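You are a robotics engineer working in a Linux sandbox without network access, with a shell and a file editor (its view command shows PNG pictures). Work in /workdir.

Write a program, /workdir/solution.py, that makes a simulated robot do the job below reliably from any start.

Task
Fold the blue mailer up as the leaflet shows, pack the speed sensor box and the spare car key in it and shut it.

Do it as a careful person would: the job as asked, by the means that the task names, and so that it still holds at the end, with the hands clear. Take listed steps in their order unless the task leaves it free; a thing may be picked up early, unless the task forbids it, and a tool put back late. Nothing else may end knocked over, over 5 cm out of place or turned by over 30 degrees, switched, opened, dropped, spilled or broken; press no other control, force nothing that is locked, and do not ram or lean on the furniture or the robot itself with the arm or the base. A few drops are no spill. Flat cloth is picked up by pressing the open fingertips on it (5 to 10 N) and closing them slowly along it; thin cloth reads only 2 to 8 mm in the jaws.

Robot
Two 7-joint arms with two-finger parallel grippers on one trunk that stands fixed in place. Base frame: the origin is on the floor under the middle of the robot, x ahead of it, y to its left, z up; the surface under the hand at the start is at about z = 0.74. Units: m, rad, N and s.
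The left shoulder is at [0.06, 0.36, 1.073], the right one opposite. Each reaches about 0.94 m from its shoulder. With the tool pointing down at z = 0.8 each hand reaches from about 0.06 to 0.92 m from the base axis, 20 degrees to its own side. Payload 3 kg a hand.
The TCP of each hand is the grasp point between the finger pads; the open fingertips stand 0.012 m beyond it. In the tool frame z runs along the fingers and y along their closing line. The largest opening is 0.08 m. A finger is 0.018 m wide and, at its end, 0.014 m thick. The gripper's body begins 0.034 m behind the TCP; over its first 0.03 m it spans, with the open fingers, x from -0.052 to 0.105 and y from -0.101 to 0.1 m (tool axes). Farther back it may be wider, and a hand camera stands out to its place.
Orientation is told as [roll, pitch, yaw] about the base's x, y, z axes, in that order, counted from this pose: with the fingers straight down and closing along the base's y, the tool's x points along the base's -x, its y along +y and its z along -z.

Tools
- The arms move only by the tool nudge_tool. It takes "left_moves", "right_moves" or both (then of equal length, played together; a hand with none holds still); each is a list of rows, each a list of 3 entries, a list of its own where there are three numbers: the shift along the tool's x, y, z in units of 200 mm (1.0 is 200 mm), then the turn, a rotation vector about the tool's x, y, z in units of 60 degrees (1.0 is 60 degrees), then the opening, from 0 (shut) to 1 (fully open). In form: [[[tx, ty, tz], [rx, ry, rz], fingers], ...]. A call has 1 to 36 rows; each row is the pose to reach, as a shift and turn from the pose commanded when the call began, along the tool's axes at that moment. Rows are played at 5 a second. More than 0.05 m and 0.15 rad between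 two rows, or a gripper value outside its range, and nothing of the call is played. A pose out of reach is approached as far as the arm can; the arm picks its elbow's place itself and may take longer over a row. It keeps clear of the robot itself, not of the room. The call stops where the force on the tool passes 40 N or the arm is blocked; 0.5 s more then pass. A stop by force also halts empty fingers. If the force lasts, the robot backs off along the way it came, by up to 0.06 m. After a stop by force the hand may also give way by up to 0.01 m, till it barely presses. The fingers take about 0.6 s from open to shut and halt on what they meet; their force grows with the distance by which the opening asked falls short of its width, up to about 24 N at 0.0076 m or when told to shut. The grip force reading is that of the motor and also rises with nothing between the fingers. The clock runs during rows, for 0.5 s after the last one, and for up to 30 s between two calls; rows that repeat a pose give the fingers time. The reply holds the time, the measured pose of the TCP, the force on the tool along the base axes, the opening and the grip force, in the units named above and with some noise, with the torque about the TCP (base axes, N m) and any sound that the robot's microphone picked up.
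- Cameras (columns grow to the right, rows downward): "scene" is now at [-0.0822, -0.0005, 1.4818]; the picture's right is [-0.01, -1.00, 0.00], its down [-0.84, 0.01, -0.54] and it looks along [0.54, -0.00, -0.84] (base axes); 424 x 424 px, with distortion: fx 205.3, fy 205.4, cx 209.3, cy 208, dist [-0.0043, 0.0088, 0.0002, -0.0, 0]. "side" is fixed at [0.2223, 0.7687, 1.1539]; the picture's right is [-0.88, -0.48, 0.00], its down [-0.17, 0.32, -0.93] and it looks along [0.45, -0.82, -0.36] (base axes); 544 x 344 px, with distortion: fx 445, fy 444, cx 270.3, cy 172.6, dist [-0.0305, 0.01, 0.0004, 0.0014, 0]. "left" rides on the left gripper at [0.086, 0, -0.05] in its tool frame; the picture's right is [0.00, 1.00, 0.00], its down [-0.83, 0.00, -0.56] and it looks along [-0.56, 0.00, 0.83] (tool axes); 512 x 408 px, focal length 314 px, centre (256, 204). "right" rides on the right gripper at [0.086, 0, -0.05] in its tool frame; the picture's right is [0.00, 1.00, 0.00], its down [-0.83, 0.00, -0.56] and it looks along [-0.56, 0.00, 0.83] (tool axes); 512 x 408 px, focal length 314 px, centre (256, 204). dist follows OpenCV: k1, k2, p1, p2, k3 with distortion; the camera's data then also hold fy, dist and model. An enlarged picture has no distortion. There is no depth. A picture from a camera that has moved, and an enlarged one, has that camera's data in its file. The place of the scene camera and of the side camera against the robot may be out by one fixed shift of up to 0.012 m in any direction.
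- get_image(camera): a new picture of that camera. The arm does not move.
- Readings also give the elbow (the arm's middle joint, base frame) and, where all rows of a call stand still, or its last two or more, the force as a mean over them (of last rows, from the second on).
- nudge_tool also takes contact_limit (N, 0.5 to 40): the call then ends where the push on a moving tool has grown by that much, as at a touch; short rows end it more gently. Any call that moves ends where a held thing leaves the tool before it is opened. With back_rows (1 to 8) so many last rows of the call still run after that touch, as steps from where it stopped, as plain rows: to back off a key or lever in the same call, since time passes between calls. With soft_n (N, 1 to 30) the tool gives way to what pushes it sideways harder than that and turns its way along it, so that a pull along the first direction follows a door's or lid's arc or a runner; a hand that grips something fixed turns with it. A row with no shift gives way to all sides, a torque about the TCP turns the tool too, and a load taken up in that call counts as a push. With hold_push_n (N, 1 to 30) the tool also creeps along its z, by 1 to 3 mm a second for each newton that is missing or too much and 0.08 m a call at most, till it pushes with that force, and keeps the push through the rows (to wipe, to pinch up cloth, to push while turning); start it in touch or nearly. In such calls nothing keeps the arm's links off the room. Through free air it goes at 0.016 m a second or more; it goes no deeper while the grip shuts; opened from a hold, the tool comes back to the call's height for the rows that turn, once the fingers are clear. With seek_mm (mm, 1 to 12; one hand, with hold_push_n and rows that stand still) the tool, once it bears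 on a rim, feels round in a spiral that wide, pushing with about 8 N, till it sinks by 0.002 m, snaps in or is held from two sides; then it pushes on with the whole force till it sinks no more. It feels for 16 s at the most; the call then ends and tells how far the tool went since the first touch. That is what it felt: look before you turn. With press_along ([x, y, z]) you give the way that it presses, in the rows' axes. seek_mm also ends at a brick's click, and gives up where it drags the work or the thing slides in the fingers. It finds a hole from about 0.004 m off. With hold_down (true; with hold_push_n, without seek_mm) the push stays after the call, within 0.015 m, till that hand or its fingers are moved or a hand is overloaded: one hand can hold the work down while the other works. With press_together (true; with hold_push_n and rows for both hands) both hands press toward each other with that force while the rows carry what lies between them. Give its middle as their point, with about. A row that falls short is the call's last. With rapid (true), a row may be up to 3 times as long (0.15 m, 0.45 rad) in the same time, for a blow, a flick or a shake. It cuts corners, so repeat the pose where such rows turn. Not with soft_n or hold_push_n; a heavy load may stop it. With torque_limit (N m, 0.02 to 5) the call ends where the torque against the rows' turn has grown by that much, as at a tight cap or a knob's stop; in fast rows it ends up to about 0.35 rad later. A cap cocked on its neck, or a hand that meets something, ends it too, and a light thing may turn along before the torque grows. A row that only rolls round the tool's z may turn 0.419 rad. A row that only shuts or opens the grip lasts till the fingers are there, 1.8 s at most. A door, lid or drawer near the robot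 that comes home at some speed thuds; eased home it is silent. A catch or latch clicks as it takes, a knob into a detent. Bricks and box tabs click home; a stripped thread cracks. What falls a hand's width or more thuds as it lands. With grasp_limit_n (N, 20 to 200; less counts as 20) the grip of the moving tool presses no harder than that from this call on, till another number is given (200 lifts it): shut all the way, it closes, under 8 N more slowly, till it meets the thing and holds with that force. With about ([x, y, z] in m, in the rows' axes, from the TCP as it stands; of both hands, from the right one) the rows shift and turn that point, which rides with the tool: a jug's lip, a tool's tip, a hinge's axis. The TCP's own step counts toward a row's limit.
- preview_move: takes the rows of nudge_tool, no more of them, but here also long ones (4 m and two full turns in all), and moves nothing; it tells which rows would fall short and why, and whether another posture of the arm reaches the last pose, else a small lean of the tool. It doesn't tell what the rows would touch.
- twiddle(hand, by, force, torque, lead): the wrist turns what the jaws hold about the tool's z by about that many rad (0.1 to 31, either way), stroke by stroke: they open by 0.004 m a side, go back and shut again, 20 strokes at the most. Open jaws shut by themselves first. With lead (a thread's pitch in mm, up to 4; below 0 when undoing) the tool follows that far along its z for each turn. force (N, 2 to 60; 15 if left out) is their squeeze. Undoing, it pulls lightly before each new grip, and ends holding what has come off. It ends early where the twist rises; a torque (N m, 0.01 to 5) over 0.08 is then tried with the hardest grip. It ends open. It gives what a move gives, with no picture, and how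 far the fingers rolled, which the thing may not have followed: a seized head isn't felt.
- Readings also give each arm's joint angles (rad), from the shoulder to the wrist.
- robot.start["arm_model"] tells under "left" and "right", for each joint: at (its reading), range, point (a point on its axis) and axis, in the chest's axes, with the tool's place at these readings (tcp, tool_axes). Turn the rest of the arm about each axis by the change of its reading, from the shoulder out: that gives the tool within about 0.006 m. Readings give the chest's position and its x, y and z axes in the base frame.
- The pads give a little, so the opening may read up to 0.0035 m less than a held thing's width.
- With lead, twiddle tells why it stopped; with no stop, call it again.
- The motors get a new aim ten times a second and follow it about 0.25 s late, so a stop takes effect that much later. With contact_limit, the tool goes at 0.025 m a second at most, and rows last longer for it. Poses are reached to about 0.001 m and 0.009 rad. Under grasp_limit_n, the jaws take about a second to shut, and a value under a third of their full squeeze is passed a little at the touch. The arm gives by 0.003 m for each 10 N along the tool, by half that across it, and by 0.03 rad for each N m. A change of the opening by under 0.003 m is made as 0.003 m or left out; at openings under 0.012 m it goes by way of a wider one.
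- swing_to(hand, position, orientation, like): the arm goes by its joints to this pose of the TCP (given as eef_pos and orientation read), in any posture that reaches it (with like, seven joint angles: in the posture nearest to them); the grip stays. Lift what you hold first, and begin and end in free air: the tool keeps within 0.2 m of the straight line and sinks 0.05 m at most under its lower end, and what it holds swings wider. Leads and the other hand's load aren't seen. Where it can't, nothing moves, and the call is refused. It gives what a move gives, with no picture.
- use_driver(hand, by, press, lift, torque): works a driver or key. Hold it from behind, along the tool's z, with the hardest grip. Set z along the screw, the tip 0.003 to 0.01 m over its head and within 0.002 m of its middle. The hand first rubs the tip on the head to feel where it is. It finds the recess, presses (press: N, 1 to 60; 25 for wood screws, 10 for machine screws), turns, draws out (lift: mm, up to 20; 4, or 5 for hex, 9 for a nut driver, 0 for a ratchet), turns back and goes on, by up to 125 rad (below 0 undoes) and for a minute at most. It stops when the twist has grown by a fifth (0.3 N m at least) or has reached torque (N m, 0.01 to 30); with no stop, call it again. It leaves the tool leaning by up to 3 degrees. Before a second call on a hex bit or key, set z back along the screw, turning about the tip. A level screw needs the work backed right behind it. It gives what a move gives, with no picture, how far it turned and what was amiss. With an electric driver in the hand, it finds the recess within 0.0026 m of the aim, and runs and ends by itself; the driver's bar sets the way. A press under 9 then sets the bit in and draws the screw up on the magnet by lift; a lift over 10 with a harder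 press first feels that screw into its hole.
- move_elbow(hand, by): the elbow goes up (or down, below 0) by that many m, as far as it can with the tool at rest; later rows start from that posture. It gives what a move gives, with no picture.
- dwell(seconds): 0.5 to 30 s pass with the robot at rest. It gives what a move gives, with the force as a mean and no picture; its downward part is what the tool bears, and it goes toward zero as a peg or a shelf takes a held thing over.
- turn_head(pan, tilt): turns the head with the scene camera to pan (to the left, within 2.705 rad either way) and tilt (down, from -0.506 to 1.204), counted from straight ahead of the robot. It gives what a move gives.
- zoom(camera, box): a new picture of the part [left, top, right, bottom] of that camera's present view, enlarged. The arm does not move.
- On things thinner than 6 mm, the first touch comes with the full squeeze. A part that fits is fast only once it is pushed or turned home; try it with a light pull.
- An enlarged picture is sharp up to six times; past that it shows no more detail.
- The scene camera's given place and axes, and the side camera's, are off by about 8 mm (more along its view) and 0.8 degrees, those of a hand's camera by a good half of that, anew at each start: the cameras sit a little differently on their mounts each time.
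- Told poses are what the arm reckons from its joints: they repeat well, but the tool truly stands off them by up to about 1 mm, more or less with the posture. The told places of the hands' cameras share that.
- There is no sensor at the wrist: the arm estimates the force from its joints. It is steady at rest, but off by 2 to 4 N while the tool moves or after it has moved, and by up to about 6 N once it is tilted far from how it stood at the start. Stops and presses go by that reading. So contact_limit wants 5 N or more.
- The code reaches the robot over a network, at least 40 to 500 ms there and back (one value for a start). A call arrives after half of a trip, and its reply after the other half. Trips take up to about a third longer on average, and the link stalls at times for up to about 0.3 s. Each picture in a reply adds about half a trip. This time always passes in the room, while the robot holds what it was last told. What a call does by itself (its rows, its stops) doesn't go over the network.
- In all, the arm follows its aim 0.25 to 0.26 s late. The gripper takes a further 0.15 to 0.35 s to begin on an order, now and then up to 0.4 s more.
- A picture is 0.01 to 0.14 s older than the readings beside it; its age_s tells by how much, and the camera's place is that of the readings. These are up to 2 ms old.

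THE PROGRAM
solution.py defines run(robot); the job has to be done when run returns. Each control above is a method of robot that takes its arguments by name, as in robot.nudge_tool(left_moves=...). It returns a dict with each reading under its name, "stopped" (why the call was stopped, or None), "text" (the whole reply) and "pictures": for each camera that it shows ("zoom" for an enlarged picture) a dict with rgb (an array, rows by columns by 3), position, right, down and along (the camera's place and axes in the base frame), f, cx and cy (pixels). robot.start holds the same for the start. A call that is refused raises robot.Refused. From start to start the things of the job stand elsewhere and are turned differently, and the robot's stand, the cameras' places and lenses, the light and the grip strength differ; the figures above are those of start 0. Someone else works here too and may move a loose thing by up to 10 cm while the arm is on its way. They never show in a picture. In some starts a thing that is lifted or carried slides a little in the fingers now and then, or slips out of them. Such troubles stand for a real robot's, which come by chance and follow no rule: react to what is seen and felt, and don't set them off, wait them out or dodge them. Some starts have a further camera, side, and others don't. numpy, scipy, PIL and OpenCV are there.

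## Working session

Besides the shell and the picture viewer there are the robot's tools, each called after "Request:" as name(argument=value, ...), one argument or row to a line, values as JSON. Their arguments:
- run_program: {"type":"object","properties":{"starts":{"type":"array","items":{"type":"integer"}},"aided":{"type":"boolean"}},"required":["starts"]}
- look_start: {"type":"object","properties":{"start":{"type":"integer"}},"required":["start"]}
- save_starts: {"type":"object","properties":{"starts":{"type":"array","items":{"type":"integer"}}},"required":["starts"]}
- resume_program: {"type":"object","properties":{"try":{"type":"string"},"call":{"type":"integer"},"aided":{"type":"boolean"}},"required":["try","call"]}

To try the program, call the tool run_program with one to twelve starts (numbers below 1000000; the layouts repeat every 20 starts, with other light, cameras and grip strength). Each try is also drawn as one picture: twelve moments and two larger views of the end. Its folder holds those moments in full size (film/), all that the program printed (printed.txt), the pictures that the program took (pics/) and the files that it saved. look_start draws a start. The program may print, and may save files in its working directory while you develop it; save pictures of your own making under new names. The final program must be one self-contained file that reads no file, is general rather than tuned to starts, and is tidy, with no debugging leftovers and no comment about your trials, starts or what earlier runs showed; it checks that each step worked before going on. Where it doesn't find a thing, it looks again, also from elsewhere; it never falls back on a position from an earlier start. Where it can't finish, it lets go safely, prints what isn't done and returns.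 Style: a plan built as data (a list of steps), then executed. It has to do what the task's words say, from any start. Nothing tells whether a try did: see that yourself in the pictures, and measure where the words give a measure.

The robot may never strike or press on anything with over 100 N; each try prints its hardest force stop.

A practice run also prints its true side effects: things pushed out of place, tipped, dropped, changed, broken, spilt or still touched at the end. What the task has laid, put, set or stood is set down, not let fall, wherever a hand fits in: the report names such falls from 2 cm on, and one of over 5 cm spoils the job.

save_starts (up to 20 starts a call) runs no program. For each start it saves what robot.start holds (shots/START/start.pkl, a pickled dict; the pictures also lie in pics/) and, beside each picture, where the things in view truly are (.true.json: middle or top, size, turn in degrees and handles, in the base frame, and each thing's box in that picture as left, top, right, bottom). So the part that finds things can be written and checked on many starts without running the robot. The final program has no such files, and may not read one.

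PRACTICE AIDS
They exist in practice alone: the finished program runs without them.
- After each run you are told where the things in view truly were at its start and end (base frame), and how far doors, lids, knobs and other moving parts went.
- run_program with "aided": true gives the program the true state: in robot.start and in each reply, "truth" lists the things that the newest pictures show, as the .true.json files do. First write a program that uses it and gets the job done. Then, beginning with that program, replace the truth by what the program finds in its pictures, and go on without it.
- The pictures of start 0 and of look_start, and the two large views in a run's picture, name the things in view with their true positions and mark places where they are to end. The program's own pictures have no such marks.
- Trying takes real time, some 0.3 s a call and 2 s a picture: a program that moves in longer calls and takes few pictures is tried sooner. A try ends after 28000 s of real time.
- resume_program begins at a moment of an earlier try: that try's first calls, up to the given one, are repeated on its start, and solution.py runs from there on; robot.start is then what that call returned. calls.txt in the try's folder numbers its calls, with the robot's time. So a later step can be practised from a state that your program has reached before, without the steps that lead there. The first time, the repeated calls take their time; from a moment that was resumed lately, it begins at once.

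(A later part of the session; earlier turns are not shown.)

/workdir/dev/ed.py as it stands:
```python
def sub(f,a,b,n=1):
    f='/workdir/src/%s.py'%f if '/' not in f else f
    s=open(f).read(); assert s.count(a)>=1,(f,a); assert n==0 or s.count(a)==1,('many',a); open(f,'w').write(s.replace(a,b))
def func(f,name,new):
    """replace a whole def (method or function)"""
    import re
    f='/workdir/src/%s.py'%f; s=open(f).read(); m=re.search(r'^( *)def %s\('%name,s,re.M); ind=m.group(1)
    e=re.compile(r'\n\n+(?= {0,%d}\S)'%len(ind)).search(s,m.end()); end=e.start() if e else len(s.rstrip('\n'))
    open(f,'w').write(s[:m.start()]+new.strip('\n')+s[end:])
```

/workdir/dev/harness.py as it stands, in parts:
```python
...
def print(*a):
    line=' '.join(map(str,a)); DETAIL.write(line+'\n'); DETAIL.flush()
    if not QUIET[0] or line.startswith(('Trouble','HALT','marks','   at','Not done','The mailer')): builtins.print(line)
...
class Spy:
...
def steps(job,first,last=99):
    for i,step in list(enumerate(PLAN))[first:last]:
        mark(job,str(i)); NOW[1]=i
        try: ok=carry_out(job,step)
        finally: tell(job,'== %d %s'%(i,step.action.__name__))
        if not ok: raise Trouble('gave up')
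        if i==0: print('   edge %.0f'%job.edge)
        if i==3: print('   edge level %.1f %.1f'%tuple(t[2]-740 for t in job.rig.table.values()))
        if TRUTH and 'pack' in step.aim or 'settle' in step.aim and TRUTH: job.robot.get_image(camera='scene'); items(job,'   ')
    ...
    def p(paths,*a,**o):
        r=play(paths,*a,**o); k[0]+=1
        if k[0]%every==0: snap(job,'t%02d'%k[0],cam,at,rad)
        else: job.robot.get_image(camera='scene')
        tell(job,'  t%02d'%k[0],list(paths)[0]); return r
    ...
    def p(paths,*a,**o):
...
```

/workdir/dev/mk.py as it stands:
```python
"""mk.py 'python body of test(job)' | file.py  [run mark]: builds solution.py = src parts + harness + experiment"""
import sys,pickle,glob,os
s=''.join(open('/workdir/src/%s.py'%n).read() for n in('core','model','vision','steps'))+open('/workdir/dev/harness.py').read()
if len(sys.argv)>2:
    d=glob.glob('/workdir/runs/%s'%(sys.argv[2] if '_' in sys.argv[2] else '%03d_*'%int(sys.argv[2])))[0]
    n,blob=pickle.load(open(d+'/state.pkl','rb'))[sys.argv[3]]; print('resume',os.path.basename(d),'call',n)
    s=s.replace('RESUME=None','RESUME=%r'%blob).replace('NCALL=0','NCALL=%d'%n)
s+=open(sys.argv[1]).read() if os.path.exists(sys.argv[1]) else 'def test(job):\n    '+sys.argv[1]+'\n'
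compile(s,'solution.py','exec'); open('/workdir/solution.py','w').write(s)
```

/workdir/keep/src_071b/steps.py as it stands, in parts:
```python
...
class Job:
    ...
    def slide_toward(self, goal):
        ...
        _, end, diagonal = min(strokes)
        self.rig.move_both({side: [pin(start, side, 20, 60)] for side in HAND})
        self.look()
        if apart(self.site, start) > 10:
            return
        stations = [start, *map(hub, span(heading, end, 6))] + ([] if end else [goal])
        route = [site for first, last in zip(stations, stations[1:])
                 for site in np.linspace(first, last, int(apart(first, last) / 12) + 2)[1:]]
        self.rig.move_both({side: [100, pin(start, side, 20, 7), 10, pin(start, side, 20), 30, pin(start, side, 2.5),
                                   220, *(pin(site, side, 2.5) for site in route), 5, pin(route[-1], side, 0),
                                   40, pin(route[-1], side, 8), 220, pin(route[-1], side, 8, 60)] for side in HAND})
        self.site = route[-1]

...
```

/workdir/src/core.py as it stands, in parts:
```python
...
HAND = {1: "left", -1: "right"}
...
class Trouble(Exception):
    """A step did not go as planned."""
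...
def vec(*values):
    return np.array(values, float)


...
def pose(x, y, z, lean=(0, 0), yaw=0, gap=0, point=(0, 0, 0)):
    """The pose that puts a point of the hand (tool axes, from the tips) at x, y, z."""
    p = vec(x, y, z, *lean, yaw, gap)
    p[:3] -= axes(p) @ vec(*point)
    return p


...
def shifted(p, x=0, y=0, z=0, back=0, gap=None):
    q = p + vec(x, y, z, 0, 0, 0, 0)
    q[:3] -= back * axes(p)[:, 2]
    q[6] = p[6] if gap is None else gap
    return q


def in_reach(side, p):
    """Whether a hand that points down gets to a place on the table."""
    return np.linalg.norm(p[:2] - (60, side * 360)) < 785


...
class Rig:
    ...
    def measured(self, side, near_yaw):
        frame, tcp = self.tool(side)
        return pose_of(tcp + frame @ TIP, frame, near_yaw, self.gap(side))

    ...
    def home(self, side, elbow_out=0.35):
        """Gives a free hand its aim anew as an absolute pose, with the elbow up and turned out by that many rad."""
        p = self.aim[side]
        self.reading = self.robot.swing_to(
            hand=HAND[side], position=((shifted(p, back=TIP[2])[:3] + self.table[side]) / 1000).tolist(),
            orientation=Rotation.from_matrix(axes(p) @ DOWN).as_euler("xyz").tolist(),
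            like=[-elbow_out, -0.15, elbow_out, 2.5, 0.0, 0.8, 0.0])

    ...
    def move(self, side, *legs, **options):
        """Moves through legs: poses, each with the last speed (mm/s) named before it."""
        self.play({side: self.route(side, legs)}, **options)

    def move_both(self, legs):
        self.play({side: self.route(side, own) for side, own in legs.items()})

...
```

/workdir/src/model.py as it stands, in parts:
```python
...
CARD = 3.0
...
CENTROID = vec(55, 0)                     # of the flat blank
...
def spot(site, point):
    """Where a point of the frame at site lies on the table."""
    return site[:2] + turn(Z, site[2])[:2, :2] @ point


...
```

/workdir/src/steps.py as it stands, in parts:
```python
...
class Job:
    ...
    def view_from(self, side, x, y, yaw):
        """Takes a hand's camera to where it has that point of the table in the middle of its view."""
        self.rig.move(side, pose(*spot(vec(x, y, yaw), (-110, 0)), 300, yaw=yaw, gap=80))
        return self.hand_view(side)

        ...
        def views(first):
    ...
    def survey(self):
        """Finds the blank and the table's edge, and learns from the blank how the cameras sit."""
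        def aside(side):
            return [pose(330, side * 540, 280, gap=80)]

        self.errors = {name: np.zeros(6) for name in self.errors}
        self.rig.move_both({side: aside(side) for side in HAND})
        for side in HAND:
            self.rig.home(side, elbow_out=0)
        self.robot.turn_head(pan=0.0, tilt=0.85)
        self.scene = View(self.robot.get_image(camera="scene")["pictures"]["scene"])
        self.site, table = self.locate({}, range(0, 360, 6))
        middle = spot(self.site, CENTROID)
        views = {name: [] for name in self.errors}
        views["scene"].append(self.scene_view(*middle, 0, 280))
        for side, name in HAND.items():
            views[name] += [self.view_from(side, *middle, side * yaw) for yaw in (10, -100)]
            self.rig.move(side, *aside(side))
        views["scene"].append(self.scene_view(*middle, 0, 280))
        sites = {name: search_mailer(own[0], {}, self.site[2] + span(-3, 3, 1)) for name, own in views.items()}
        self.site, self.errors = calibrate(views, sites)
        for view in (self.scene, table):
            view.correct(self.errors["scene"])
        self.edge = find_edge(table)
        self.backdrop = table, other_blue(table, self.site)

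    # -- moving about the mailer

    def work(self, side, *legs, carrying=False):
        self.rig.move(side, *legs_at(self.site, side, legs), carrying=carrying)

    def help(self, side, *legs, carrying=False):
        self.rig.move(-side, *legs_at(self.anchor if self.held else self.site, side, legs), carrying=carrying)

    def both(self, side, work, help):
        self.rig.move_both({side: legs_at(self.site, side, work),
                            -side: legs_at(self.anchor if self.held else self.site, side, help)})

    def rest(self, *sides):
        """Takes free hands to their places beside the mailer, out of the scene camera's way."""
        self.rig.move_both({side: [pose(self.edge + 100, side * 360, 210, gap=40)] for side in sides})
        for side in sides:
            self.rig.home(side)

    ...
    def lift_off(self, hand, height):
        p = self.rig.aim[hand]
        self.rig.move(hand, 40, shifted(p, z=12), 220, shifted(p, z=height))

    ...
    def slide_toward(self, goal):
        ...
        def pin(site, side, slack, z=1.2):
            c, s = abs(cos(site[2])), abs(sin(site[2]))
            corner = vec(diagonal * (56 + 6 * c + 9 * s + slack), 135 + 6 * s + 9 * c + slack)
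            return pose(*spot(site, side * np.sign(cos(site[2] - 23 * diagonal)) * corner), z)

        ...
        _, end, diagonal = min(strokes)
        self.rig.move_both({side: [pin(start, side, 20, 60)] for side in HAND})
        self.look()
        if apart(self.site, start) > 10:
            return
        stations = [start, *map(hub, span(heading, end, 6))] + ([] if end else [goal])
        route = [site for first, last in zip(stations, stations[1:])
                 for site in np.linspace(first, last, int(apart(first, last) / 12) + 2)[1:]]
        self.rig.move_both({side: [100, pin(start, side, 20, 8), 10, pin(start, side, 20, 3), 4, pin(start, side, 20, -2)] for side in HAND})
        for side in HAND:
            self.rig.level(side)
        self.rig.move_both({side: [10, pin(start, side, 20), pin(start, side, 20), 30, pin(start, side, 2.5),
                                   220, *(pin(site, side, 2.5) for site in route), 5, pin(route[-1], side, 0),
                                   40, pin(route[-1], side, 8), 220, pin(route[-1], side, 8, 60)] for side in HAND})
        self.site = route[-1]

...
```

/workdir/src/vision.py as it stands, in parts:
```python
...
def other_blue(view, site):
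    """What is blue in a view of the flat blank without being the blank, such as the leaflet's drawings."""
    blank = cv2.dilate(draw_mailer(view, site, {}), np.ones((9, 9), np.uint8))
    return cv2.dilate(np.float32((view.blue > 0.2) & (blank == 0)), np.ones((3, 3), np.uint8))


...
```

```bash
cd /workdir && cat > /tmp/e.py <<'EOF'
exec(open('/workdir/dev/ed.py').read())
func('core','level','''
    def level(self, side, height):
        """Counts the heights of a hand anew, now that it rests on something of a known height."""
        error = self.measured(side, 0)[2] - height
        if abs(error) > 2.4:
            raise Trouble("the fingers do not rest where they should")
        self.table[side][2] += error
        self.aim[side] = shifted(self.aim[side], z=-error)
''')
sub('core','''def in_reach(side, p):
    """Whether a hand that points down gets to a place on the table."""
    return np.linalg.norm(p[:2] - (60, side * 360)) < 785
''','''def to_shoulder(side, p):
    return vec(60, side * 360) - p[:2]


def in_reach(side, p):
    """Whether a hand that points down gets to a place on the table."""
    return np.linalg.norm(to_shoulder(side, p)) < 785
''')
sub('steps','''            views[name] += [self.view_from(side, *middle, side * yaw) for yaw in (10, -100)]
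            self.rig.move(side, *aside(side))
''','''            views[name] += [self.view_from(side, *middle, side * yaw) for yaw in (10, -100)]
            self.rig.move(side, pose(520, side * 380, 280, gap=80))
            self.rig.home(side, elbow_out=0)
            self.rig.move(side, *aside(side))
''')
sub('steps','''        self.backdrop = table, other_blue(table, self.site)
''','''        self.backdrop = table, other_blue(table, self.site)
        for side in HAND:
            self.feel_table(side)

    def feel_table(self, side):
        """A hand touches the blank to learn at which height it meets the table."""
        middle = spot(self.site, CENTROID)
        way = to_shoulder(side, middle)
        touch = pose(*middle + 60 * way / np.linalg.norm(way), CARD)
        self.rest(side)
        self.rig.move(side, shifted(touch, z=90), shifted(touch, z=30), 60, shifted(touch, z=6), 4, shifted(touch, z=-3.5))
        self.rig.level(side, CARD)
        self.lift_off(side, 100)
        self.rest(side)
''')
sub('steps','''        self.rig.move_both({side: [100, pin(start, side, 20, 8), 10, pin(start, side, 20, 3), 4, pin(start, side, 20, -2)] for side in HAND})
        for side in HAND:
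            self.rig.level(side)
        self.rig.move_both({side: [10, pin(start, side, 20), pin(start, side, 20), 30, pin(start, side, 2.5),
''','''        self.rig.move_both({side: [100, pin(start, side, 20, 7), 10, pin(start, side, 20), 30, pin(start, side, 2.5),
''')
sub('/workdir/dev/harness.py',"if i==3: print('   edge level","if i==0: print('   edge level")
EOF
python3 /tmp/e.py && python3 dev/mk.py 'QUIET[0]=True; steps(job,0,4)'
```

```text
(no output)
```

Request:
run_program(
  starts=[10,13],
  aided=true,
)

```text
start 10: the program ran to its end; ended at 146 s after 80 calls; force stops 0; side effects: none; picture: runs/080_start10/film.png
truly, at the start (base frame, m): blue mailer middle [0.612, -0.11, 0.741], turned -116.0 degrees; speed sensor box middle [0.668, 0.247, 0.75], turned -13.0 degrees; blue mailer inside top [0.615, -0.112, 0.743], turned -116.0 degrees; spare car key middle [0.71, -0.388, 0.748], turned -113.0 degrees; blue mailer left front ear middle [0.587, 0.022, 0.741], turned to -0.0 degrees (shut 90.0, open 0.0); blue mailer front wall middle [0.539, -0.074, 0.741], turned to 0.0 degrees (shut 90.0, open 0.0); blue mailer left outer wall middle [0.664, -0.004, 0.741], turned to -0.0 degrees (shut 90.0, open 0.0); blue mailer left wall top middle [0.679, 0.027, 0.741], turned to -0.0 degrees (shut 90.0, open 0.0); blue mailer left inner wall middle [0.694, 0.056, 0.741], turned to -0.0 degrees (shut 90.0, open 0.0); blue mailer right inner wall middle [0.53, -0.277, 0.741], turned to -0.0 degrees (shut 90.0, open 0.0); blue mailer right wall top middle [0.544, -0.248, 0.741], turned to -0.0 degrees (shut 90.0, open 0.0); blue mailer right front ear middle [0.492, -0.171, 0.741], turned to -0.0 degrees (shut 90.0, open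 0.0); blue mailer right outer wall middle [0.559, -0.217, 0.741], turned to -0.0 degrees (shut 90.0, open 0.0); blue mailer left back ear middle [0.732, -0.05, 0.741], turned to 0.0 degrees (shut 90.0, open 0.0); blue mailer right back ear middle [0.637, -0.242, 0.741], turned to 0.0 degrees (shut 90.0, open 0.0); blue mailer back wall middle [0.686, -0.147, 0.741], turned to -0.0 degrees (shut 90.0, open 0.0)
truly, at the end (base frame, m): blue mailer middle [0.517, -0.01, 0.742], turned -91.0 degrees; speed sensor box middle [0.674, 0.44, 0.75], turned 0.0 degrees; blue mailer inside top [0.521, -0.01, 0.743], turned -91.0 degrees; spare car key middle [0.556, -0.442, 0.748], turned -90.0 degrees; blue mailer right inner wall middle [0.513, -0.195, 0.742], turned to 0.0 degrees (shut 90.0, open 0.0); blue mailer left inner wall middle [0.522, 0.176, 0.742], turned to 0.0 degrees (shut 90.0, open 0.0); blue mailer right wall top middle [0.514, -0.162, 0.742], turned to 0.1 degrees (shut 90.0, open 0.0); blue mailer left wall top middle [0.521, 0.143, 0.742], turned to 0.0 degrees (shut 90.0, open 0.0); blue mailer right outer wall middle [0.515, -0.129, 0.742], turned to -0.0 degrees (shut 90.0, open 0.0); blue mailer right back ear middle [0.596, -0.119, 0.742], turned to 0.4 degrees (shut 90.0, open 0.0); blue mailer left outer wall middle [0.52, 0.109, 0.742], turned to 0.1 degrees (shut 90.0, open 0.0); blue mailer left back ear middle [0.6, 0.096, 0.742], turned to 0.1 degrees (shut 90.0, open 0.0); blue mailer right lid wing middle [0.678, -0.113, 0.742], turned to 0.0 degrees (shut 90.0, open 0.0); blue mailer right front ear middle [0.434, -0.115, 0.741], turned to 0.0 degrees (shut 90.0, open 0.0); blue mailer left front ear middle [0.439, 0.1, 0.742], turned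 to 1.0 degrees (shut 90.0, open 0.0); blue mailer left lid wing middle [0.682, 0.086, 0.742], turned to 0.1 degrees (shut 90.0, open 0.0)
truly, parts that move: blue mailer left front ear turns from 90 (shut) to 0 (open) degrees: -0 at the start, -0 to 1 on the way, 1 at the end; blue mailer front wall turns from 90 (shut) to 0 (open) degrees: 0 at the start, -0.4 to 0 on the way, -0.4 at the end; blue mailer left outer wall turns from 90 (shut) to 0 (open) degrees: -0 at the start, -0 to 0.1 on the way, 0.1 at the end; blue mailer left wall top turns from 90 (shut) to 0 (open) degrees: -0 at the start, -0 to -0 on the way, 0 at the end; blue mailer left inner wall turns from 90 (shut) to 0 (open) degrees: -0 at the start, -0 to -0 on the way, 0 at the end; blue mailer right inner wall turns from 90 (shut) to 0 (open) degrees: -0 at the start, -0 to -0 on the way, 0 at the end; blue mailer right wall top turns from 90 (shut) to 0 (open) degrees: -0 at the start, -0 to 0.1 on the way, 0.1 at the end; blue mailer right front ear turns from 90 (shut) to 0 (open) degrees: -0 at the start, -0 to -0 on the way, 0 at the end
marks 0:0 1:34 2:51 3:68 end:80

start 13: the program ran to its end; ended at 143 s after 80 calls; force stops 0; side effects: none; picture: runs/080_start13/film.png
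truly, at the start (base frame, m): blue mailer middle [0.565, 0.118, 0.741], turned -58.0 degrees; speed sensor box middle [0.69, 0.396, 0.75], turned 127.0 degrees; blue mailer inside top [0.568, 0.121, 0.743], turned -58.0 degrees; spare car key middle [0.61, -0.276, 0.748], turned 0.0 degrees; blue mailer right front ear middle [0.553, -0.015, 0.741], turned to -0.0 degrees (shut 90.0, open 0.0); blue mailer right inner wall middle [0.663, -0.039, 0.741], turned to -0.0 degrees (shut 90.0, open 0.0); blue mailer right wall top middle [0.646, -0.011, 0.741], turned to -0.0 degrees (shut 90.0, open 0.0); blue mailer right outer wall middle [0.628, 0.017, 0.741], turned to -0.0 degrees (shut 90.0, open 0.0); blue mailer front wall middle [0.495, 0.075, 0.741], turned to 0.0 degrees (shut 90.0, open 0.0); blue mailer right back ear middle [0.69, 0.07, 0.741], turned to 0.0 degrees (shut 90.0, open 0.0); blue mailer back wall middle [0.635, 0.162, 0.741], turned to -0.0 degrees (shut 90.0, open 0.0)
truly, at the end (base frame, m): blue mailer middle [0.466, -0.011, 0.742], turned -93.0 degrees; speed sensor box middle [0.624, 0.441, 0.75], turned -180.0 degrees; blue mailer inside top [0.47, -0.011, 0.743], turned -93.0 degrees; spare car key middle [0.505, -0.442, 0.748], turned 90.0 degrees; blue mailer right inner wall middle [0.456, -0.196, 0.742], turned to 0.0 degrees (shut 90.0, open 0.0); blue mailer left inner wall middle [0.476, 0.175, 0.742], turned to 0.0 degrees (shut 90.0, open 0.0); blue mailer right wall top middle [0.458, -0.163, 0.741], turned to 0.0 degrees (shut 90.0, open 0.0); blue mailer left wall top middle [0.474, 0.142, 0.741], turned to 0.0 degrees (shut 90.0, open 0.0); blue mailer right outer wall middle [0.46, -0.129, 0.742], turned to 0.0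 degrees (shut 90.0, open 0.0); blue mailer right back ear middle [0.541, -0.122, 0.742], turned to 1.0 degrees (shut 90.0, open 0.0); blue mailer left outer wall middle [0.472, 0.108, 0.742], turned to -0.0 degrees (shut 90.0, open 0.0); blue mailer right lid wing middle [0.623, -0.119, 0.742], turned to 0.0 degrees (shut 90.0, open 0.0); blue mailer left back ear middle [0.552, 0.092, 0.742], turned to 0.1 degrees (shut 90.0, open 0.0); blue mailer right front ear middle [0.38, -0.114, 0.741], turned to 0.0 degrees (shut 90.0, open 0.0); blue mailer left front ear middle [0.391, 0.101, 0.742], turned to 1.4 degrees (shut 90.0, open 0.0); blue mailer left lid wing middle [0.634, 0.08, 0.742], turned to 0.1 degrees (shut 90.0, open 0.0)
truly, parts that move: blue mailer right front ear turns from 90 (shut) to 0 (open) degrees: -0 at the start, -0 to -0 on the way, 0 at the end; blue mailer right inner wall turns from 90 (shut) to 0 (open) degrees: -0 at the start, -0 to -0 on the way, 0 at the end; blue mailer right wall top turns from 90 (shut) to 0 (open) degrees: -0 at the start, -0 to -0 on the way, 0 at the end; blue mailer right outer wall turns from 90 (shut) to 0 (open) degrees: -0 at the start, -0 to -0 on the way, 0 at the end; blue mailer front wall turns from 90 (shut) to 0 (open) degrees: 0 at the start, -0.1 to 0 on the way, -0.1 at the end; blue mailer right back ear turns from 90 (shut) to 0 (open) degrees: 0 at the start, 0 to 1 on the way, 1 at the end; blue mailer back wall turns from 90 (shut) to 0 (open) degrees: -0 at the start, -0 to -0 on the way, -0 at the end; blue mailer left inner wall turns from 90 (shut) to 0 (open) degrees: -0 at the start, -0 to -0 on the way, 0 at the end
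marks 0:0 1:34 2:51 3:68 end:80
```

```bash
cd /workdir && python3 dev/rep.py 080; grep -h '^== ' runs/080_*/detail.txt
```

```text
## 080_start10
 clear   force 
 grip 1:21/38.7 2:21/35.3
  {edge 466} {edge level -0.3 1.4} 3[ @517 -10 -1]
## 080_start13
 clear   force 
 grip 1:19/38.9 2:18/35.5
  {edge 415} {edge level -0.1 -0.3} 3[ @466 -11 -3]
== 0 survey t81 n34  | 612 -111 -26 | j1 -0.0 -0.1
== 1 put_aside t102 n51  | 612 -111 -26 | j1 -0.1 -0.1
== 2 put_aside t124 n68  | 612 -111 -26 | j1 -0.1 -0.3
== 3 place_blank t145 n80  | 517 -10 -1 | j1 -0.0 -0.2
== 0 survey t76 n34  | 565 119 32 | j1 -0.3 -0.3
== 1 put_aside t97 n51  | 565 119 32 | j1 -0.3 -0.3
== 2 put_aside t121 n68  | 565 119 32 | j1 -0.3 -0.3
== 3 place_blank t142 n80  | 466 -11 -3 | j1 -0.2 -0.3
```

```bash
cd /workdir && python3 dev/mk.py 'QUIET[0]=True; steps(job,0,20)' && cp -r src keep/src_081
```

```text
(no output)
```

Request:
run_program(
  starts=[13,26,27,32,22],
  aided=true,
)

```text
start 13: the program ran to its end; ended at 774 s after 340 calls; force stops 0; side effects: speed sensor box was let fall 3 cm into its place; picture: runs/081_start13/film.png
truly, at the start (base frame, m): blue mailer middle [0.565, 0.118, 0.741], turned -58.0 degrees; speed sensor box middle [0.69, 0.396, 0.75], turned 127.0 degrees; blue mailer inside top [0.568, 0.121, 0.743], turned -58.0 degrees; spare car key middle [0.61, -0.276, 0.748], turned 0.0 degrees; blue mailer right front ear middle [0.553, -0.015, 0.741], turned to -0.0 degrees (shut 90.0, open 0.0); blue mailer right inner wall middle [0.663, -0.039, 0.741], turned to -0.0 degrees (shut 90.0, open 0.0); blue mailer right wall top middle [0.646, -0.011, 0.741], turned to -0.0 degrees (shut 90.0, open 0.0); blue mailer right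 outer wall middle [0.628, 0.017, 0.741], turned to -0.0 degrees (shut 90.0, open 0.0); blue mailer front wall middle [0.495, 0.075, 0.741], turned to 0.0 degrees (shut 90.0, open 0.0); blue mailer right back ear middle [0.69, 0.07, 0.741], turned to 0.0 degrees (shut 90.0, open 0.0); blue mailer back wall middle [0.635, 0.162, 0.741], turned to -0.0 degrees (shut 90.0, open 0.0)
truly, at the end (base frame, m): blue mailer middle [0.597, 0.0, 0.741], turned -90.0 degrees; speed sensor box middle [0.626, -0.008, 0.753], turned 90.0 degrees; blue mailer inside top [0.601, 0.0, 0.743], turned -90.0 degrees; spare car key middle [0.572, 0.0, 0.751], turned 90.0 degrees; blue mailer left wall top middle [0.597, 0.086, 0.803], turned to 83.3 degrees (shut 90.0, open 0.0); blue mailer right wall top middle [0.597, -0.085, 0.803], turned to 86.8 degrees (shut 90.0, open 0.0); blue mailer left front ear middle [0.568, 0.086, 0.771], turned to 89.4 degrees (shut 90.0, open 0.0); blue mailer right front ear middle [0.567, -0.085, 0.771], turned to 89.4 degrees (shut 90.0, open 0.0); blue mailer left outer wall middle [0.597, 0.089, 0.772], turned to 89.6 degrees (shut 90.0, open 0.0); blue mailer right outer wall middle [0.597, -0.088, 0.772], turned to 89.6 degrees (shut 90.0, open 0.0); blue mailer left inner wall middle [0.597, 0.082, 0.774], turned to 96.0 degrees (shut 90.0, open 0.0); blue mailer right inner wall middle [0.597, -0.081, 0.773], turned to 92.5 degrees (shut 90.0, open 0.0); blue mailer left lid wing middle [0.598, 0.077, 0.778], turned to 91.7 degrees (shut 90.0, open 0.0); blue mailer right lid wing middle [0.598, -0.075, 0.778], turned to 95.0 degrees (shut 90.0, open 0.0); blue mailer left back ear middle [0.625, 0.086, 0.77], turned to 89.5 degrees (shut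 90.0, open 0.0); blue mailer right back ear middle [0.625, -0.085, 0.77], turned to 89.5 degrees (shut 90.0, open 0.0)
truly, parts that move: blue mailer right front ear turns from 90 (shut) to 0 (open) degrees: -0 at the start, -0 to 162.1 on the way, 89.4 at the end; blue mailer right inner wall turns from 90 (shut) to 0 (open) degrees: -0 at the start, -0 to 104.1 on the way, 92.5 at the end; blue mailer right wall top turns from 90 (shut) to 0 (open) degrees: -0 at the start, -0.3 to 98.1 on the way, 86.8 at the end; blue mailer right outer wall turns from 90 (shut) to 0 (open) degrees: -0 at the start, -0.2 to 90 on the way, 89.6 at the end; blue mailer front wall turns from 90 (shut) to 0 (open) degrees: 0 at the start, -2.5 to 134 on the way, 89.3 at the end; blue mailer right back ear turns from 90 (shut) to 0 (open) degrees: 0 at the start, -34.2 to 148.8 on the way, 89.5 at the end; blue mailer back wall turns from 90 (shut) to 0 (open) degrees: -0 at the start, -0.3 to 150 on the way, 91.2 at the end; blue mailer left inner wall turns from 90 (shut) to 0 (open) degrees: -0 at the start, -0 to 102.4 on the way, 96 at the end
marks 0:0 1:34 2:51 3:74 4:93 5:109 6:125 7:138 8:146 9:155 10:172 11:176 12:192 13:217 14:247 15:264 16:289 17:300 18:314 19:320 end:340

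start 26: the program ran to its end; ended at 812 s after 333 calls; force stops 0; side effects: speed sensor box was let fall 3 cm into its place; picture: runs/081_start26/film.png
truly, at the start (base frame, m): blue mailer middle [0.596, -0.039, 0.741], turned -82.0 degrees; speed sensor box middle [0.565, 0.234, 0.75], turned -18.0 degrees; blue mailer inside top [0.6, -0.038, 0.743], turned -82.0 degrees; spare car key middle [0.574, -0.302, 0.748], turned 105.0 degrees; blue mailer left inner wall middle [0.569, 0.145, 0.741], turned to -0.0 degrees (shut 90.0, open 0.0); blue mailer left wall top middle [0.574, 0.113, 0.741], turned to -0.0 degrees (shut 90.0, open 0.0); blue mailer left outer wall middle [0.579, 0.079, 0.741], turned to -0.0 degrees (shut 90.0, open 0.0); blue mailer left front ear middle [0.501, 0.056, 0.741], turned to -0.0 degrees (shut 90.0, open 0.0); blue mailer left back ear middle [0.66, 0.079, 0.741], turned to 0.0 degrees (shut 90.0, open 0.0); blue mailer right front ear middle [0.531, -0.156, 0.741], turned to -0.0 degrees (shut 90.0, open 0.0); blue mailer right inner wall middle [0.622, -0.223, 0.741], turned to -0.0 degrees (shut 90.0, open 0.0); blue mailer right wall top middle [0.617, -0.19, 0.741], turned to -0.0 degrees (shut 90.0, open 0.0); blue mailer left lid wing middle [0.743, 0.083, 0.741], turned to 0.0 degrees (shut 90.0, open 0.0); blue mailer right outer wall middle [0.612, -0.156, 0.741], turned to -0.0 degrees (shut 90.0, open 0.0); blue mailer front wall middle [0.515, -0.05, 0.741], turned to 0.0 degrees (shut 90.0, open 0.0); blue mailer back wall middle [0.677, -0.027, 0.741], turned to -0.0 degrees (shut 90.0, open 0.0)
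truly, at the end (base frame, m): blue mailer middle [0.595, -0.001, 0.741], turned -91.0 degrees; speed sensor box middle [0.624, -0.016, 0.753], turned -91.0 degrees; blue mailer inside top [0.599, -0.002, 0.743], turned -91.0 degrees; spare car key middle [0.569, -0.002, 0.751], turned 89.0 degrees; blue mailer right wall top middle [0.594, -0.087, 0.803], turned to 81.0 degrees (shut 90.0, open 0.0); blue mailer left wall top middle [0.596, 0.084, 0.803], turned to 85.3 degrees (shut 90.0, open 0.0); blue mailer right front ear middle [0.564, -0.086, 0.771], turned to 89.5 degrees (shut 90.0, open 0.0); blue mailer right outer wall middle [0.594, -0.09, 0.772], turned to 89.6 degrees (shut 90.0, open 0.0); blue mailer left front ear middle [0.567, 0.084, 0.771], turned to 89.4 degrees (shut 90.0, open 0.0); blue mailer left outer wall middle [0.596, 0.087, 0.772], turned to 89.6 degrees (shut 90.0, open 0.0); blue mailer right inner wall middle [0.594, -0.083, 0.774], turned to 98.2 degrees (shut 90.0, open 0.0); blue mailer left inner wall middle [0.596, 0.08, 0.773], turned to 94.0 degrees (shut 90.0, open 0.0); blue mailer right lid wing middle [0.595, -0.076, 0.778], turned to 95.6 degrees (shut 90.0, open 0.0); blue mailer left lid wing middle [0.597, 0.074, 0.778], turned to 93.2 degrees (shut 90.0, open 0.0); blue mailer right back ear middle [0.622, -0.087, 0.77], turned to 89.5 degrees (shut 90.0, open 0.0); blue mailer left back ear middle [0.624, 0.083, 0.77], turned to 89.5 degrees (shut 90.0, open 0.0)
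truly, parts that move: blue mailer left inner wall turns from 90 (shut) to 0 (open) degrees: -0 at the start, -0 to 96.3 on the way, 94 at the end; blue mailer left wall top turns from 90 (shut) to 0 (open) degrees: -0 at the start, -0 to 99 on the way, 85.3 at the end; blue mailer left outer wall turns from 90 (shut) to 0 (open) degrees: -0 at the start, -0 to 90.3 on the way, 89.6 at the end; blue mailer left front ear turns from 90 (shut) to 0 (open) degrees: -0 at the start, -0 to 157.2 on the way, 89.4 at the end; blue mailer left back ear turns from 90 (shut) to 0 (open) degrees: 0 at the start, -34.8 to 151 on the way, 89.5 at the end; blue mailer right front ear turns from 90 (shut) to 0 (open) degrees: -0 at the start, -0 to 161.6 on the way, 89.5 at the end; blue mailer right inner wall turns from 90 (shut) to 0 (open) degrees: -0 at the start, -0 to 107.8 on the way, 98.2 at the end; blue mailer right wall top turns from 90 (shut) to 0 (open) degrees: -0 at the start, -0.3 to 97.9 on the way, 81 at the end
marks 0:0 1:34 2:51 3:74 4:85 5:101 6:117 7:130 8:138 9:147 10:164 11:168 12:185 13:210 14:240 15:257 16:282 17:293 18:307 19:313 end:333

start 27: the program ran to its end; ended at 735 s after 328 calls; force stops 0; side effects: speed sensor box was let fall 3 cm into its place; picture: runs/081_start27/film.png
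truly, at the start (base frame, m): blue mailer middle [0.559, -0.097, 0.741], turned -70.0 degrees; speed sensor box middle [0.635, 0.24, 0.75], turned -145.0 degrees; blue mailer inside top [0.563, -0.096, 0.743], turned -70.0 degrees; spare car key middle [0.553, -0.336, 0.748], turned -49.0 degrees; blue mailer right wall top middle [0.611, -0.241, 0.741], turned to -0.0 degrees (shut 90.0, open 0.0); blue mailer right inner wall middle [0.622, -0.272, 0.741], turned to -0.0 degrees (shut 90.0, open 0.0); blue mailer right front ear middle [0.52, -0.225, 0.741], turned to -0.0 degrees (shut 90.0, open 0.0); blue mailer right outer wall middle [0.599, -0.209, 0.741], turned to -0.0 degrees (shut 90.0, open 0.0); blue mailer left lid wing middle [0.679, 0.051, 0.741], turned to 0.0 degrees (shut 90.0, open 0.0); blue mailer left back ear middle [0.599, 0.031, 0.741], turned to 0.0 degrees (shut 90.0, open 0.0); blue mailer right back ear middle [0.671, -0.171, 0.741], turned to 0.0 degrees (shut 90.0, open 0.0); blue mailer left inner wall middle [0.496, 0.078, 0.741], turned to -0.0 degrees (shut 90.0, open 0.0); blue mailer left wall top middle [0.508, 0.047, 0.741], turned to -0.0 degrees (shut 90.0, open 0.0); blue mailer front wall middle [0.482, -0.125, 0.741], turned to 0.0 degrees (shut 90.0, open 0.0); blue mailer left outer wall middle [0.519, 0.015, 0.741], turned to -0.0 degrees (shut 90.0, open 0.0); blue mailer back wall middle [0.637, -0.069, 0.741], turned to -0.0 degrees (shut 90.0, open 0.0)
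truly, at the end (base frame, m): blue mailer middle [0.604, -0.003, 0.741], turned -92.0 degrees; speed sensor box middle [0.632, -0.01, 0.753], turned 88.0 degrees; blue mailer inside top [0.608, -0.003, 0.743], turned -92.0 degrees; spare car key middle [0.578, -0.001, 0.751], turned 87.0 degrees; blue mailer right wall top middle [0.601, -0.088, 0.803], turned to 81.5 degrees (shut 90.0, open 0.0); blue mailer left wall top middle [0.606, 0.082, 0.803], turned to 86.8 degrees (shut 90.0, open 0.0); blue mailer right front ear middle [0.572, -0.087, 0.771], turned to 89.5 degrees (shut 90.0, open 0.0); blue mailer right outer wall middle [0.601, -0.092, 0.772], turned to 89.6 degrees (shut 90.0, open 0.0); blue mailer left front ear middle [0.577, 0.083, 0.771], turned to 89.4 degrees (shut 90.0, open 0.0); blue mailer right inner wall middle [0.601, -0.084, 0.774], turned to 97.8 degrees (shut 90.0, open 0.0); blue mailer left outer wall middle [0.607, 0.085, 0.772], turned to 89.6 degrees (shut 90.0, open 0.0); blue mailer right lid wing middle [0.603, -0.078, 0.778], turned to 94.7 degrees (shut 90.0, open 0.0); blue mailer right back ear middle [0.629, -0.089, 0.77], turned to 89.5 degrees (shut 90.0, open 0.0); blue mailer left inner wall middle [0.606, 0.078, 0.773], turned to 92.5 degrees (shut 90.0, open 0.0); blue mailer left lid wing middle [0.608, 0.072, 0.778], turned to 93.5 degrees (shut 90.0, open 0.0); blue mailer left back ear middle [0.635, 0.081, 0.77], turned to 89.5 degrees (shut 90.0, open 0.0)
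truly, parts that move: blue mailer right wall top turns from 90 (shut) to 0 (open) degrees: -0 at the start, -0.3 to 97.9 on the way, 81.5 at the end; blue mailer right inner wall turns from 90 (shut) to 0 (open) degrees: -0 at the start, -0 to 105.1 on the way, 97.8 at the end; blue mailer right front ear turns from 90 (shut) to 0 (open) degrees: -0 at the start, -0 to 163.3 on the way, 89.5 at the end; blue mailer right outer wall turns from 90 (shut) to 0 (open) degrees: -0 at the start, -0 to 90.3 on the way, 89.6 at the end; blue mailer left lid wing turns from 90 (shut) to 0 (open) degrees: 0 at the start, -1.2 to 160.6 on the way, 93.5 at the end; blue mailer left back ear turns from 90 (shut) to 0 (open) degrees: 0 at the start, -32.5 to 152.6 on the way, 89.5 at the end; blue mailer right back ear turns from 90 (shut) to 0 (open) degrees: 0 at the start, -32.5 to 151.7 on the way, 89.5 at the end; blue mailer left inner wall turns from 90 (shut) to 0 (open) degrees: -0 at the start, -0 to 99.2 on the way, 92.5 at the end
marks 0:0 1:34 2:51 3:68 4:80 5:96 6:112 7:125 8:133 9:142 10:159 11:163 12:180 13:205 14:235 15:252 16:277 17:288 18:302 19:308 end:328

start 32: the program ran to its end; ended at 821 s after 354 calls; force stops 1, the hardest at 40 N; side effects: speed sensor box was let fall 3 cm into its place; picture: runs/081_start32/film.png
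truly, at the start (base frame, m): blue mailer middle [0.635, -0.064, 0.741], turned -135.0 degrees; speed sensor box middle [0.699, 0.252, 0.75], turned -32.0 degrees; blue mailer inside top [0.638, -0.067, 0.743], turned -135.0 degrees; spare car key middle [0.666, -0.342, 0.748], turned -131.0 degrees; blue mailer right lid wing middle [0.679, -0.25, 0.741], turned to 0.0 degrees (shut 90.0, open 0.0); blue mailer right back ear middle [0.615, -0.197, 0.741], turned to 0.0 degrees (shut 90.0, open 0.0); blue mailer right inner wall middle [0.503, -0.195, 0.741], turned to -0.0 degrees (shut 90.0, open 0.0); blue mailer right wall top middle [0.526, -0.172, 0.741], turned to -0.0 degrees (shut 90.0, open 0.0); blue mailer right outer wall middle [0.55, -0.148, 0.741], turned to -0.0 degrees (shut 90.0, open 0.0); blue mailer lid middle [0.749, -0.18, 0.741], turned to -0.0 degrees (shut 90.0, open 0.0); blue mailer back wall middle [0.693, -0.123, 0.741], turned to -0.0 degrees (shut 90.0, open 0.0); blue mailer tuck flap middle [0.803, -0.234, 0.741], turned to -0.0 degrees (shut 90.0, open 0.0); blue mailer right front ear middle [0.502, -0.082, 0.741], turned to -0.0 degrees (shut 90.0, open 0.0); blue mailer front wall middle [0.578, -0.006, 0.741], turned to 0.0 degrees (shut 90.0, open 0.0); blue mailer left lid wing middle [0.82, -0.11, 0.741], turned to 0.0 degrees (shut 90.0, open 0.0)
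truly, at the end (base frame, m): blue mailer middle [0.606, 0.002, 0.741], turned -89.0 degrees; speed sensor box middle [0.634, -0.005, 0.753], turned -89.0 degrees; blue mailer inside top [0.61, 0.002, 0.743], turned -89.0 degrees; spare car key middle [0.58, 0.001, 0.751], turned -89.0 degrees; blue mailer left wall top middle [0.604, 0.087, 0.803], turned to 81.1 degrees (shut 90.0, open 0.0); blue mailer right wall top middle [0.607, -0.083, 0.803], turned to 81.3 degrees (shut 90.0, open 0.0); blue mailer left outer wall middle [0.604, 0.09, 0.772], turned to 89.6 degrees (shut 90.0, open 0.0); blue mailer left front ear middle [0.575, 0.086, 0.771], turned to 89.5 degrees (shut 90.0, open 0.0); blue mailer right outer wall middle [0.607, -0.087, 0.772], turned to 89.6 degrees (shut 90.0, open 0.0); blue mailer right front ear middle [0.578, -0.084, 0.771], turned to 89.5 degrees (shut 90.0, open 0.0); blue mailer left inner wall middle [0.604, 0.083, 0.774], turned to 98.2 degrees (shut 90.0, open 0.0); blue mailer left lid wing middle [0.606, 0.077, 0.778], turned to 93.5 degrees (shut 90.0, open 0.0); blue mailer left back ear middle [0.633, 0.087, 0.77], turned to 89.5 degrees (shut 90.0, open 0.0); blue mailer right inner wall middle [0.607, -0.08, 0.774], turned to 97.9 degrees (shut 90.0, open 0.0); blue mailer right lid wing middle [0.608, -0.073, 0.778], turned to 95.5 degrees (shut 90.0, open 0.0); blue mailer right back ear middle [0.635, -0.083, 0.77], turned to 89.5 degrees (shut 90.0, open 0.0)
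truly, parts that move: blue mailer right lid wing turns from 90 (shut) to 0 (open) degrees: 0 at the start, -1.5 to 163.5 on the way, 95.5 at the end; blue mailer right back ear turns from 90 (shut) to 0 (open) degrees: 0 at the start, -34.7 to 149.6 on the way, 89.5 at the end; blue mailer right inner wall turns from 90 (shut) to 0 (open) degrees: -0 at the start, -0 to 106.8 on the way, 97.9 at the end; blue mailer right wall top turns from 90 (shut) to 0 (open) degrees: -0 at the start, -0.3 to 97.6 on the way, 81.3 at the end; blue mailer right outer wall turns from 90 (shut) to 0 (open) degrees: -0 at the start, -0 to 89.9 on the way, 89.6 at the end; blue mailer lid turns from 90 (shut) to 0 (open) degrees: -0 at the start, -3.5 to 91.5 on the way, 91.5 at the end; blue mailer back wall turns from 90 (shut) to 0 (open) degrees: -0 at the start, -0.4 to 150.2 on the way, 91.2 at the end; blue mailer tuck flap turns from 90 (shut) to 0 (open) degrees: -0 at the start, -0 to 111.3 on the way, 88.1 at the end
Trouble at 'raise the back wall': stopped in row 15 (right hand): the force on the tool passed its limit at 40 N (the readings are from after the stop); the commanded pose is now the measured one
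marks 0:0 1:34 2:51 3:68 4:80 5:122 6:138 7:151 8:159 9:168 10:185 11:189 12:206 13:231 14:261 15:278 16:303 17:314 18:328 19:334 end:354

start 22: the program ran to its end; ended at 803 s after 365 calls; force stops 1, the hardest at 40 N; side effects: speed sensor box was let fall 3 cm into its place; picture: runs/081_start22/film.png
truly, at the start (base frame, m): blue mailer middle [0.603, -0.074, 0.741], turned 109.0 degrees; speed sensor box middle [0.507, 0.34, 0.75], turned 98.0 degrees; blue mailer inside top [0.599, -0.075, 0.743], turned 109.0 degrees; spare car key middle [0.63, -0.375, 0.748], turned -103.0 degrees; blue mailer left lid wing middle [0.481, -0.22, 0.741], turned to 0.0 degrees (shut 90.0, open 0.0); blue mailer left back ear middle [0.562, -0.201, 0.741], turned to 0.0 degrees (shut 90.0, open 0.0); blue mailer left inner wall middle [0.663, -0.25, 0.741], turned to -0.0 degrees (shut 90.0, open 0.0); blue mailer left wall top middle [0.652, -0.219, 0.741], turned to -0.0 degrees (shut 90.0, open 0.0); blue mailer left outer wall middle [0.641, -0.186, 0.741], turned to -0.0 degrees (shut 90.0, open 0.0); blue mailer right inner wall middle [0.543, 0.102, 0.741], turned to -0.0 degrees (shut 90.0, open 0.0); blue mailer right wall top middle [0.554, 0.071, 0.741], turned to -0.0 degrees (shut 90.0, open 0.0); blue mailer right outer wall middle [0.565, 0.039, 0.741], turned to -0.0 degrees (shut 90.0, open 0.0); blue mailer right back ear middle [0.492, 0.002, 0.741], turned to 0.0 degrees (shut 90.0, open 0.0); blue mailer lid middle [0.449, -0.126, 0.741], turned to -0.0 degrees (shut 90.0, open 0.0); blue mailer right front ear middle [0.645, 0.054, 0.741], turned to -0.0 degrees (shut 90.0, open 0.0); blue mailer back wall middle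 [0.525, -0.1, 0.741], turned to -0.0 degrees (shut 90.0, open 0.0)
truly, at the end (base frame, m): blue mailer middle [0.597, -0.001, 0.741], turned -89.0 degrees; speed sensor box middle [0.625, -0.01, 0.753], turned 92.0 degrees; blue mailer inside top [0.601, -0.001, 0.743], turned -89.0 degrees; spare car key middle [0.57, 0.0, 0.751], turned -89.0 degrees; blue mailer left wall top middle [0.594, 0.085, 0.803], turned to 80.6 degrees (shut 90.0, open 0.0); blue mailer right wall top middle [0.599, -0.086, 0.803], turned to 83.6 degrees (shut 90.0, open 0.0); blue mailer right front ear middle [0.57, -0.086, 0.771], turned to 89.4 degrees (shut 90.0, open 0.0); blue mailer left front ear middle [0.565, 0.084, 0.771], turned to 89.5 degrees (shut 90.0, open 0.0); blue mailer left outer wall middle [0.594, 0.088, 0.772], turned to 89.6 degrees (shut 90.0, open 0.0); blue mailer right outer wall middle [0.599, -0.089, 0.772], turned to 89.6 degrees (shut 90.0, open 0.0); blue mailer left inner wall middle [0.594, 0.081, 0.774], turned to 98.6 degrees (shut 90.0, open 0.0); blue mailer right inner wall middle [0.599, -0.082, 0.774], turned to 95.6 degrees (shut 90.0, open 0.0); blue mailer left lid wing middle [0.596, 0.075, 0.778], turned to 92.6 degrees (shut 90.0, open 0.0); blue mailer right lid wing middle [0.6, -0.076, 0.778], turned to 94.6 degrees (shut 90.0, open 0.0); blue mailer left back ear middle [0.623, 0.085, 0.77], turned to 89.5 degrees (shut 90.0, open 0.0); blue mailer right back ear middle [0.627, -0.085, 0.77], turned to 89.5 degrees (shut 90.0, open 0.0)
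truly, parts that move: blue mailer left lid wing turns from 90 (shut) to 0 (open) degrees: 0 at the start, -1.3 to 160.5 on the way, 92.6 at the end; blue mailer left back ear turns from 90 (shut) to 0 (open) degrees: 0 at the start, -34.4 to 151.2 on the way, 89.5 at the end; blue mailer left inner wall turns from 90 (shut) to 0 (open) degrees: -0 at the start, -0 to 108.3 on the way, 98.6 at the end; blue mailer left wall top turns from 90 (shut) to 0 (open) degrees: -0 at the start, -0 to 98.3 on the way, 80.6 at the end; blue mailer left outer wall turns from 90 (shut) to 0 (open) degrees: -0 at the start, -0 to 89.9 on the way, 89.6 at the end; blue mailer right inner wall turns from 90 (shut) to 0 (open) degrees: -0 at the start, -0 to 110 on the way, 95.6 at the end; blue mailer right wall top turns from 90 (shut) to 0 (open) degrees: -0 at the start, -0.3 to 97.8 on the way, 83.6 at the end; blue mailer right outer wall turns from 90 (shut) to 0 (open) degrees: -0 at the start, -0.2 to 90 on the way, 89.6 at the end
Trouble at 'raise the back wall': stopped in row 17 (right hand): the force on the tool passed its limit at 40 N (the readings are from after the stop); the commanded pose is now the measured one
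marks 0:0 1:34 2:51 3:68 4:88 5:130 6:146 7:159 8:167 9:176 10:193 11:197 12:217 13:242 14:272 15:289 16:314 17:325 18:339 19:345 end:365
```

```bash
cd /workdir; python3 dev/rep.py 081; for s in 32 22; do awk '/^== 3/,/^== 4/' runs/081_start$s/detail.txt | cut -c1-200; done; sed -n 82,92p runs/081_start32/calls.txt | cut -c1-150
```

```text
## 081_start13
 clear 5:9pc 17:8pc  force 5:27 6:26
 grip 1:19/38.9 2:18/35.5 7:20/2.9 11:20/2.9 13:19/38.9 15:18/67.4
  {edge 415} {edge level 0.0 -0.3} 3[ @465 -10 -1] 4[back 41] 5[front 78 back 41] 6[front 78 back 87 bearL -15 bearR -15 @464 -10 -3] 10[front 88 back 87 fearL 93 bearL 88 fearR 94 bearR 85] 12[] 18[flap 62 wingL 92 wingR 95] 19[lid 92 flap 88 wingL 92 wingR 95 @597 0 0]
## 081_start22
 clear 5:9pc 17:6pc  force 6:26
 grip 1:19/39.0 2:19/35.4 7:20/2.9 11:39/9.1 13:18/39.0 15:20/67.5
  {edge 414} {edge level -0.2 -0.3} 3[ @463 -11 0] 4[back 41] 5[front 78 back 40] 6[front 78 back 87 bearL -15 bearR -15 @455 -10 -1] 10[front 88 back 87 fearL 94 bearL 87 fearR 95 bearR 87] 12[] 18[flap 63 wingL 93 wingR 95] 19[lid 92 flap 88 wingL 93 wingR 95 @597 -1 1]
## 081_start26
 clear 5:11pc 17:8pc  force 5:27 6:28
 grip 1:17/38.9 2:18/35.7 7:19/2.9 11:37/9.3 13:18/38.9 15:19/67.6
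  {edge 414} {edge level 0.0 -0.5} 3[ @466 -11 -1] 4[back 41] 5[front 78 back 41] 6[front 78 back 88 bearL -15 bearR -15 @465 -10 -2] 10[front 88 back 88 fearL 92 bearL 87 fearR 94 bearR 86] 12[] 18[flap 63 wingL 93 wingR 96] 19[lid 92 flap 88 wingL 93 wingR 96 @595 -1 -1]
## 081_start27
 clear 5:9pc 17:7pc  force 5:28 6:29
 grip 1:21/38.9 2:21/35.4 7:22/2.9 11:21/2.9 13:21/38.8 15:21/67.3
  {edge 416} {edge level 0.2 -0.3} 3[ @465 -10 -1] 4[back 41] 5[front 78 back 40] 6[front 78 back 87 bearL -14 bearR -14 @463 -11 -3] 10[front 88 back 87 fearL 91 bearL 88 fearR 94 bearR 87] 12[] 18[flap 62 wingL 94 wingR 95] 19[lid 92 flap 88 wingL 94 wingR 95 @604 -3 -2]
## 081_start32
 clear 5:9pc 12:23cc 16:27cc 17:8pc  force 
 grip 1:19/38.8 2:19/35.3 7:20/2.8 11:40/9.1 13:19/38.8 15:20/67.5
  {edge 464} {edge level -0.4 0.2} 3[ @514 -10 -1] 4[back 41] 5[front 78 back 40] 6[front 78 back 87 bearL -15 bearR -15 @507 -9 -1] 10[front 88 back 88 fearL 93 bearL 88 fearR 93 bearR 86] 12[] 18[flap 62 wingL 94 wingR 96] 19[lid 92 flap 88 wingL 94 wingR 96 @606 2 1]
== 3 place_blank t146 n80  | 514 -10 -1 | j1 0.1 -0.2
   fit mis 0.000 err [-0.1 -0.8  0.2] 
   [90] stopped: stopped in row 15 (right hand): the force on the tool passed its limit at 40 N (the readings are from after the stop); the commanded pose is now the m
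Trouble at 'raise the back wall': stopped in row 15 (right hand): the force on the tool passed its limit at 40 N (the readings are from after the stop); the commanded pose is now the measured one
   trouble t165 n91 back 8 lid 7 | 509 -11 -1 tilt3 | j1 -0.0 0.7 | lag [0.4 0.1 0.4] F [ 5. -2. -4.] gap 80.1
   trouble t165 n91 back 8 lid 7 | 509 -11 -1 tilt3 | j1 -0.0 0.7 | lag [0. 0. 0.] F [-3. -3.  5.] gap 80.1
   fit mis 0.000 err [-0.6 -0.6  0.3] back 0
   fit mis 0.000 err [-0.6 -0.6  0.3] back 0
   fit mis 0.000 err [-0.4 -0.4  0.2] back 1
== 4 raise_back t222 n122 back 41 | 506 -10 -1 | j1 0.3 0.1
== 3 place_blank t164 n88  | 463 -11 0 | j1 -0.3 -0.4
   fit mis 0.000 err [ 1.   0.1 -0.3] 
   [98] stopped: stopped in row 17 (right hand): the force on the tool passed its limit at 40 N (the readings are from after the stop); the commanded pose is now the m
Trouble at 'raise the back wall': stopped in row 17 (right hand): the force on the tool passed its limit at 40 N (the readings are from after the stop); the commanded pose is now the measured one
   trouble t182 n99 back 7 lid 5 | 459 -11 0 tilt4 | j1 -0.2 1.3 | lag [ 0.2  0.1 -0.1] F [-1. -3.  1.] gap 80.0
   trouble t182 n99 back 7 lid 5 | 459 -11 0 tilt4 | j1 -0.2 1.3 | lag [0. 0. 0.] F [-2.  0.  6.] gap 80.0
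   fit mis 0.000 err [0.6 0.2 0.1] back 0
   fit mis 0.000 err [0.7 0.1 0.1] back 1
   fit mis 0.000 err [ 0.3 -0.7 -0.3] back 1
== 4 raise_back t235 n130 back 41 | 454 -11 0 | j1 -0.3 -0.3
82 148.7 s swing_to
83 149.8 s swing_to
84 150.0 s zoom
85 153.2 s nudge_tool
86 153.5 s zoom
87 156.5 s nudge_tool
88 158.1 s nudge_tool
89 161.5 s nudge_tool
90 165.2 s nudge_tool
91 165.4 s get_image
92 165.8 s get_image
```

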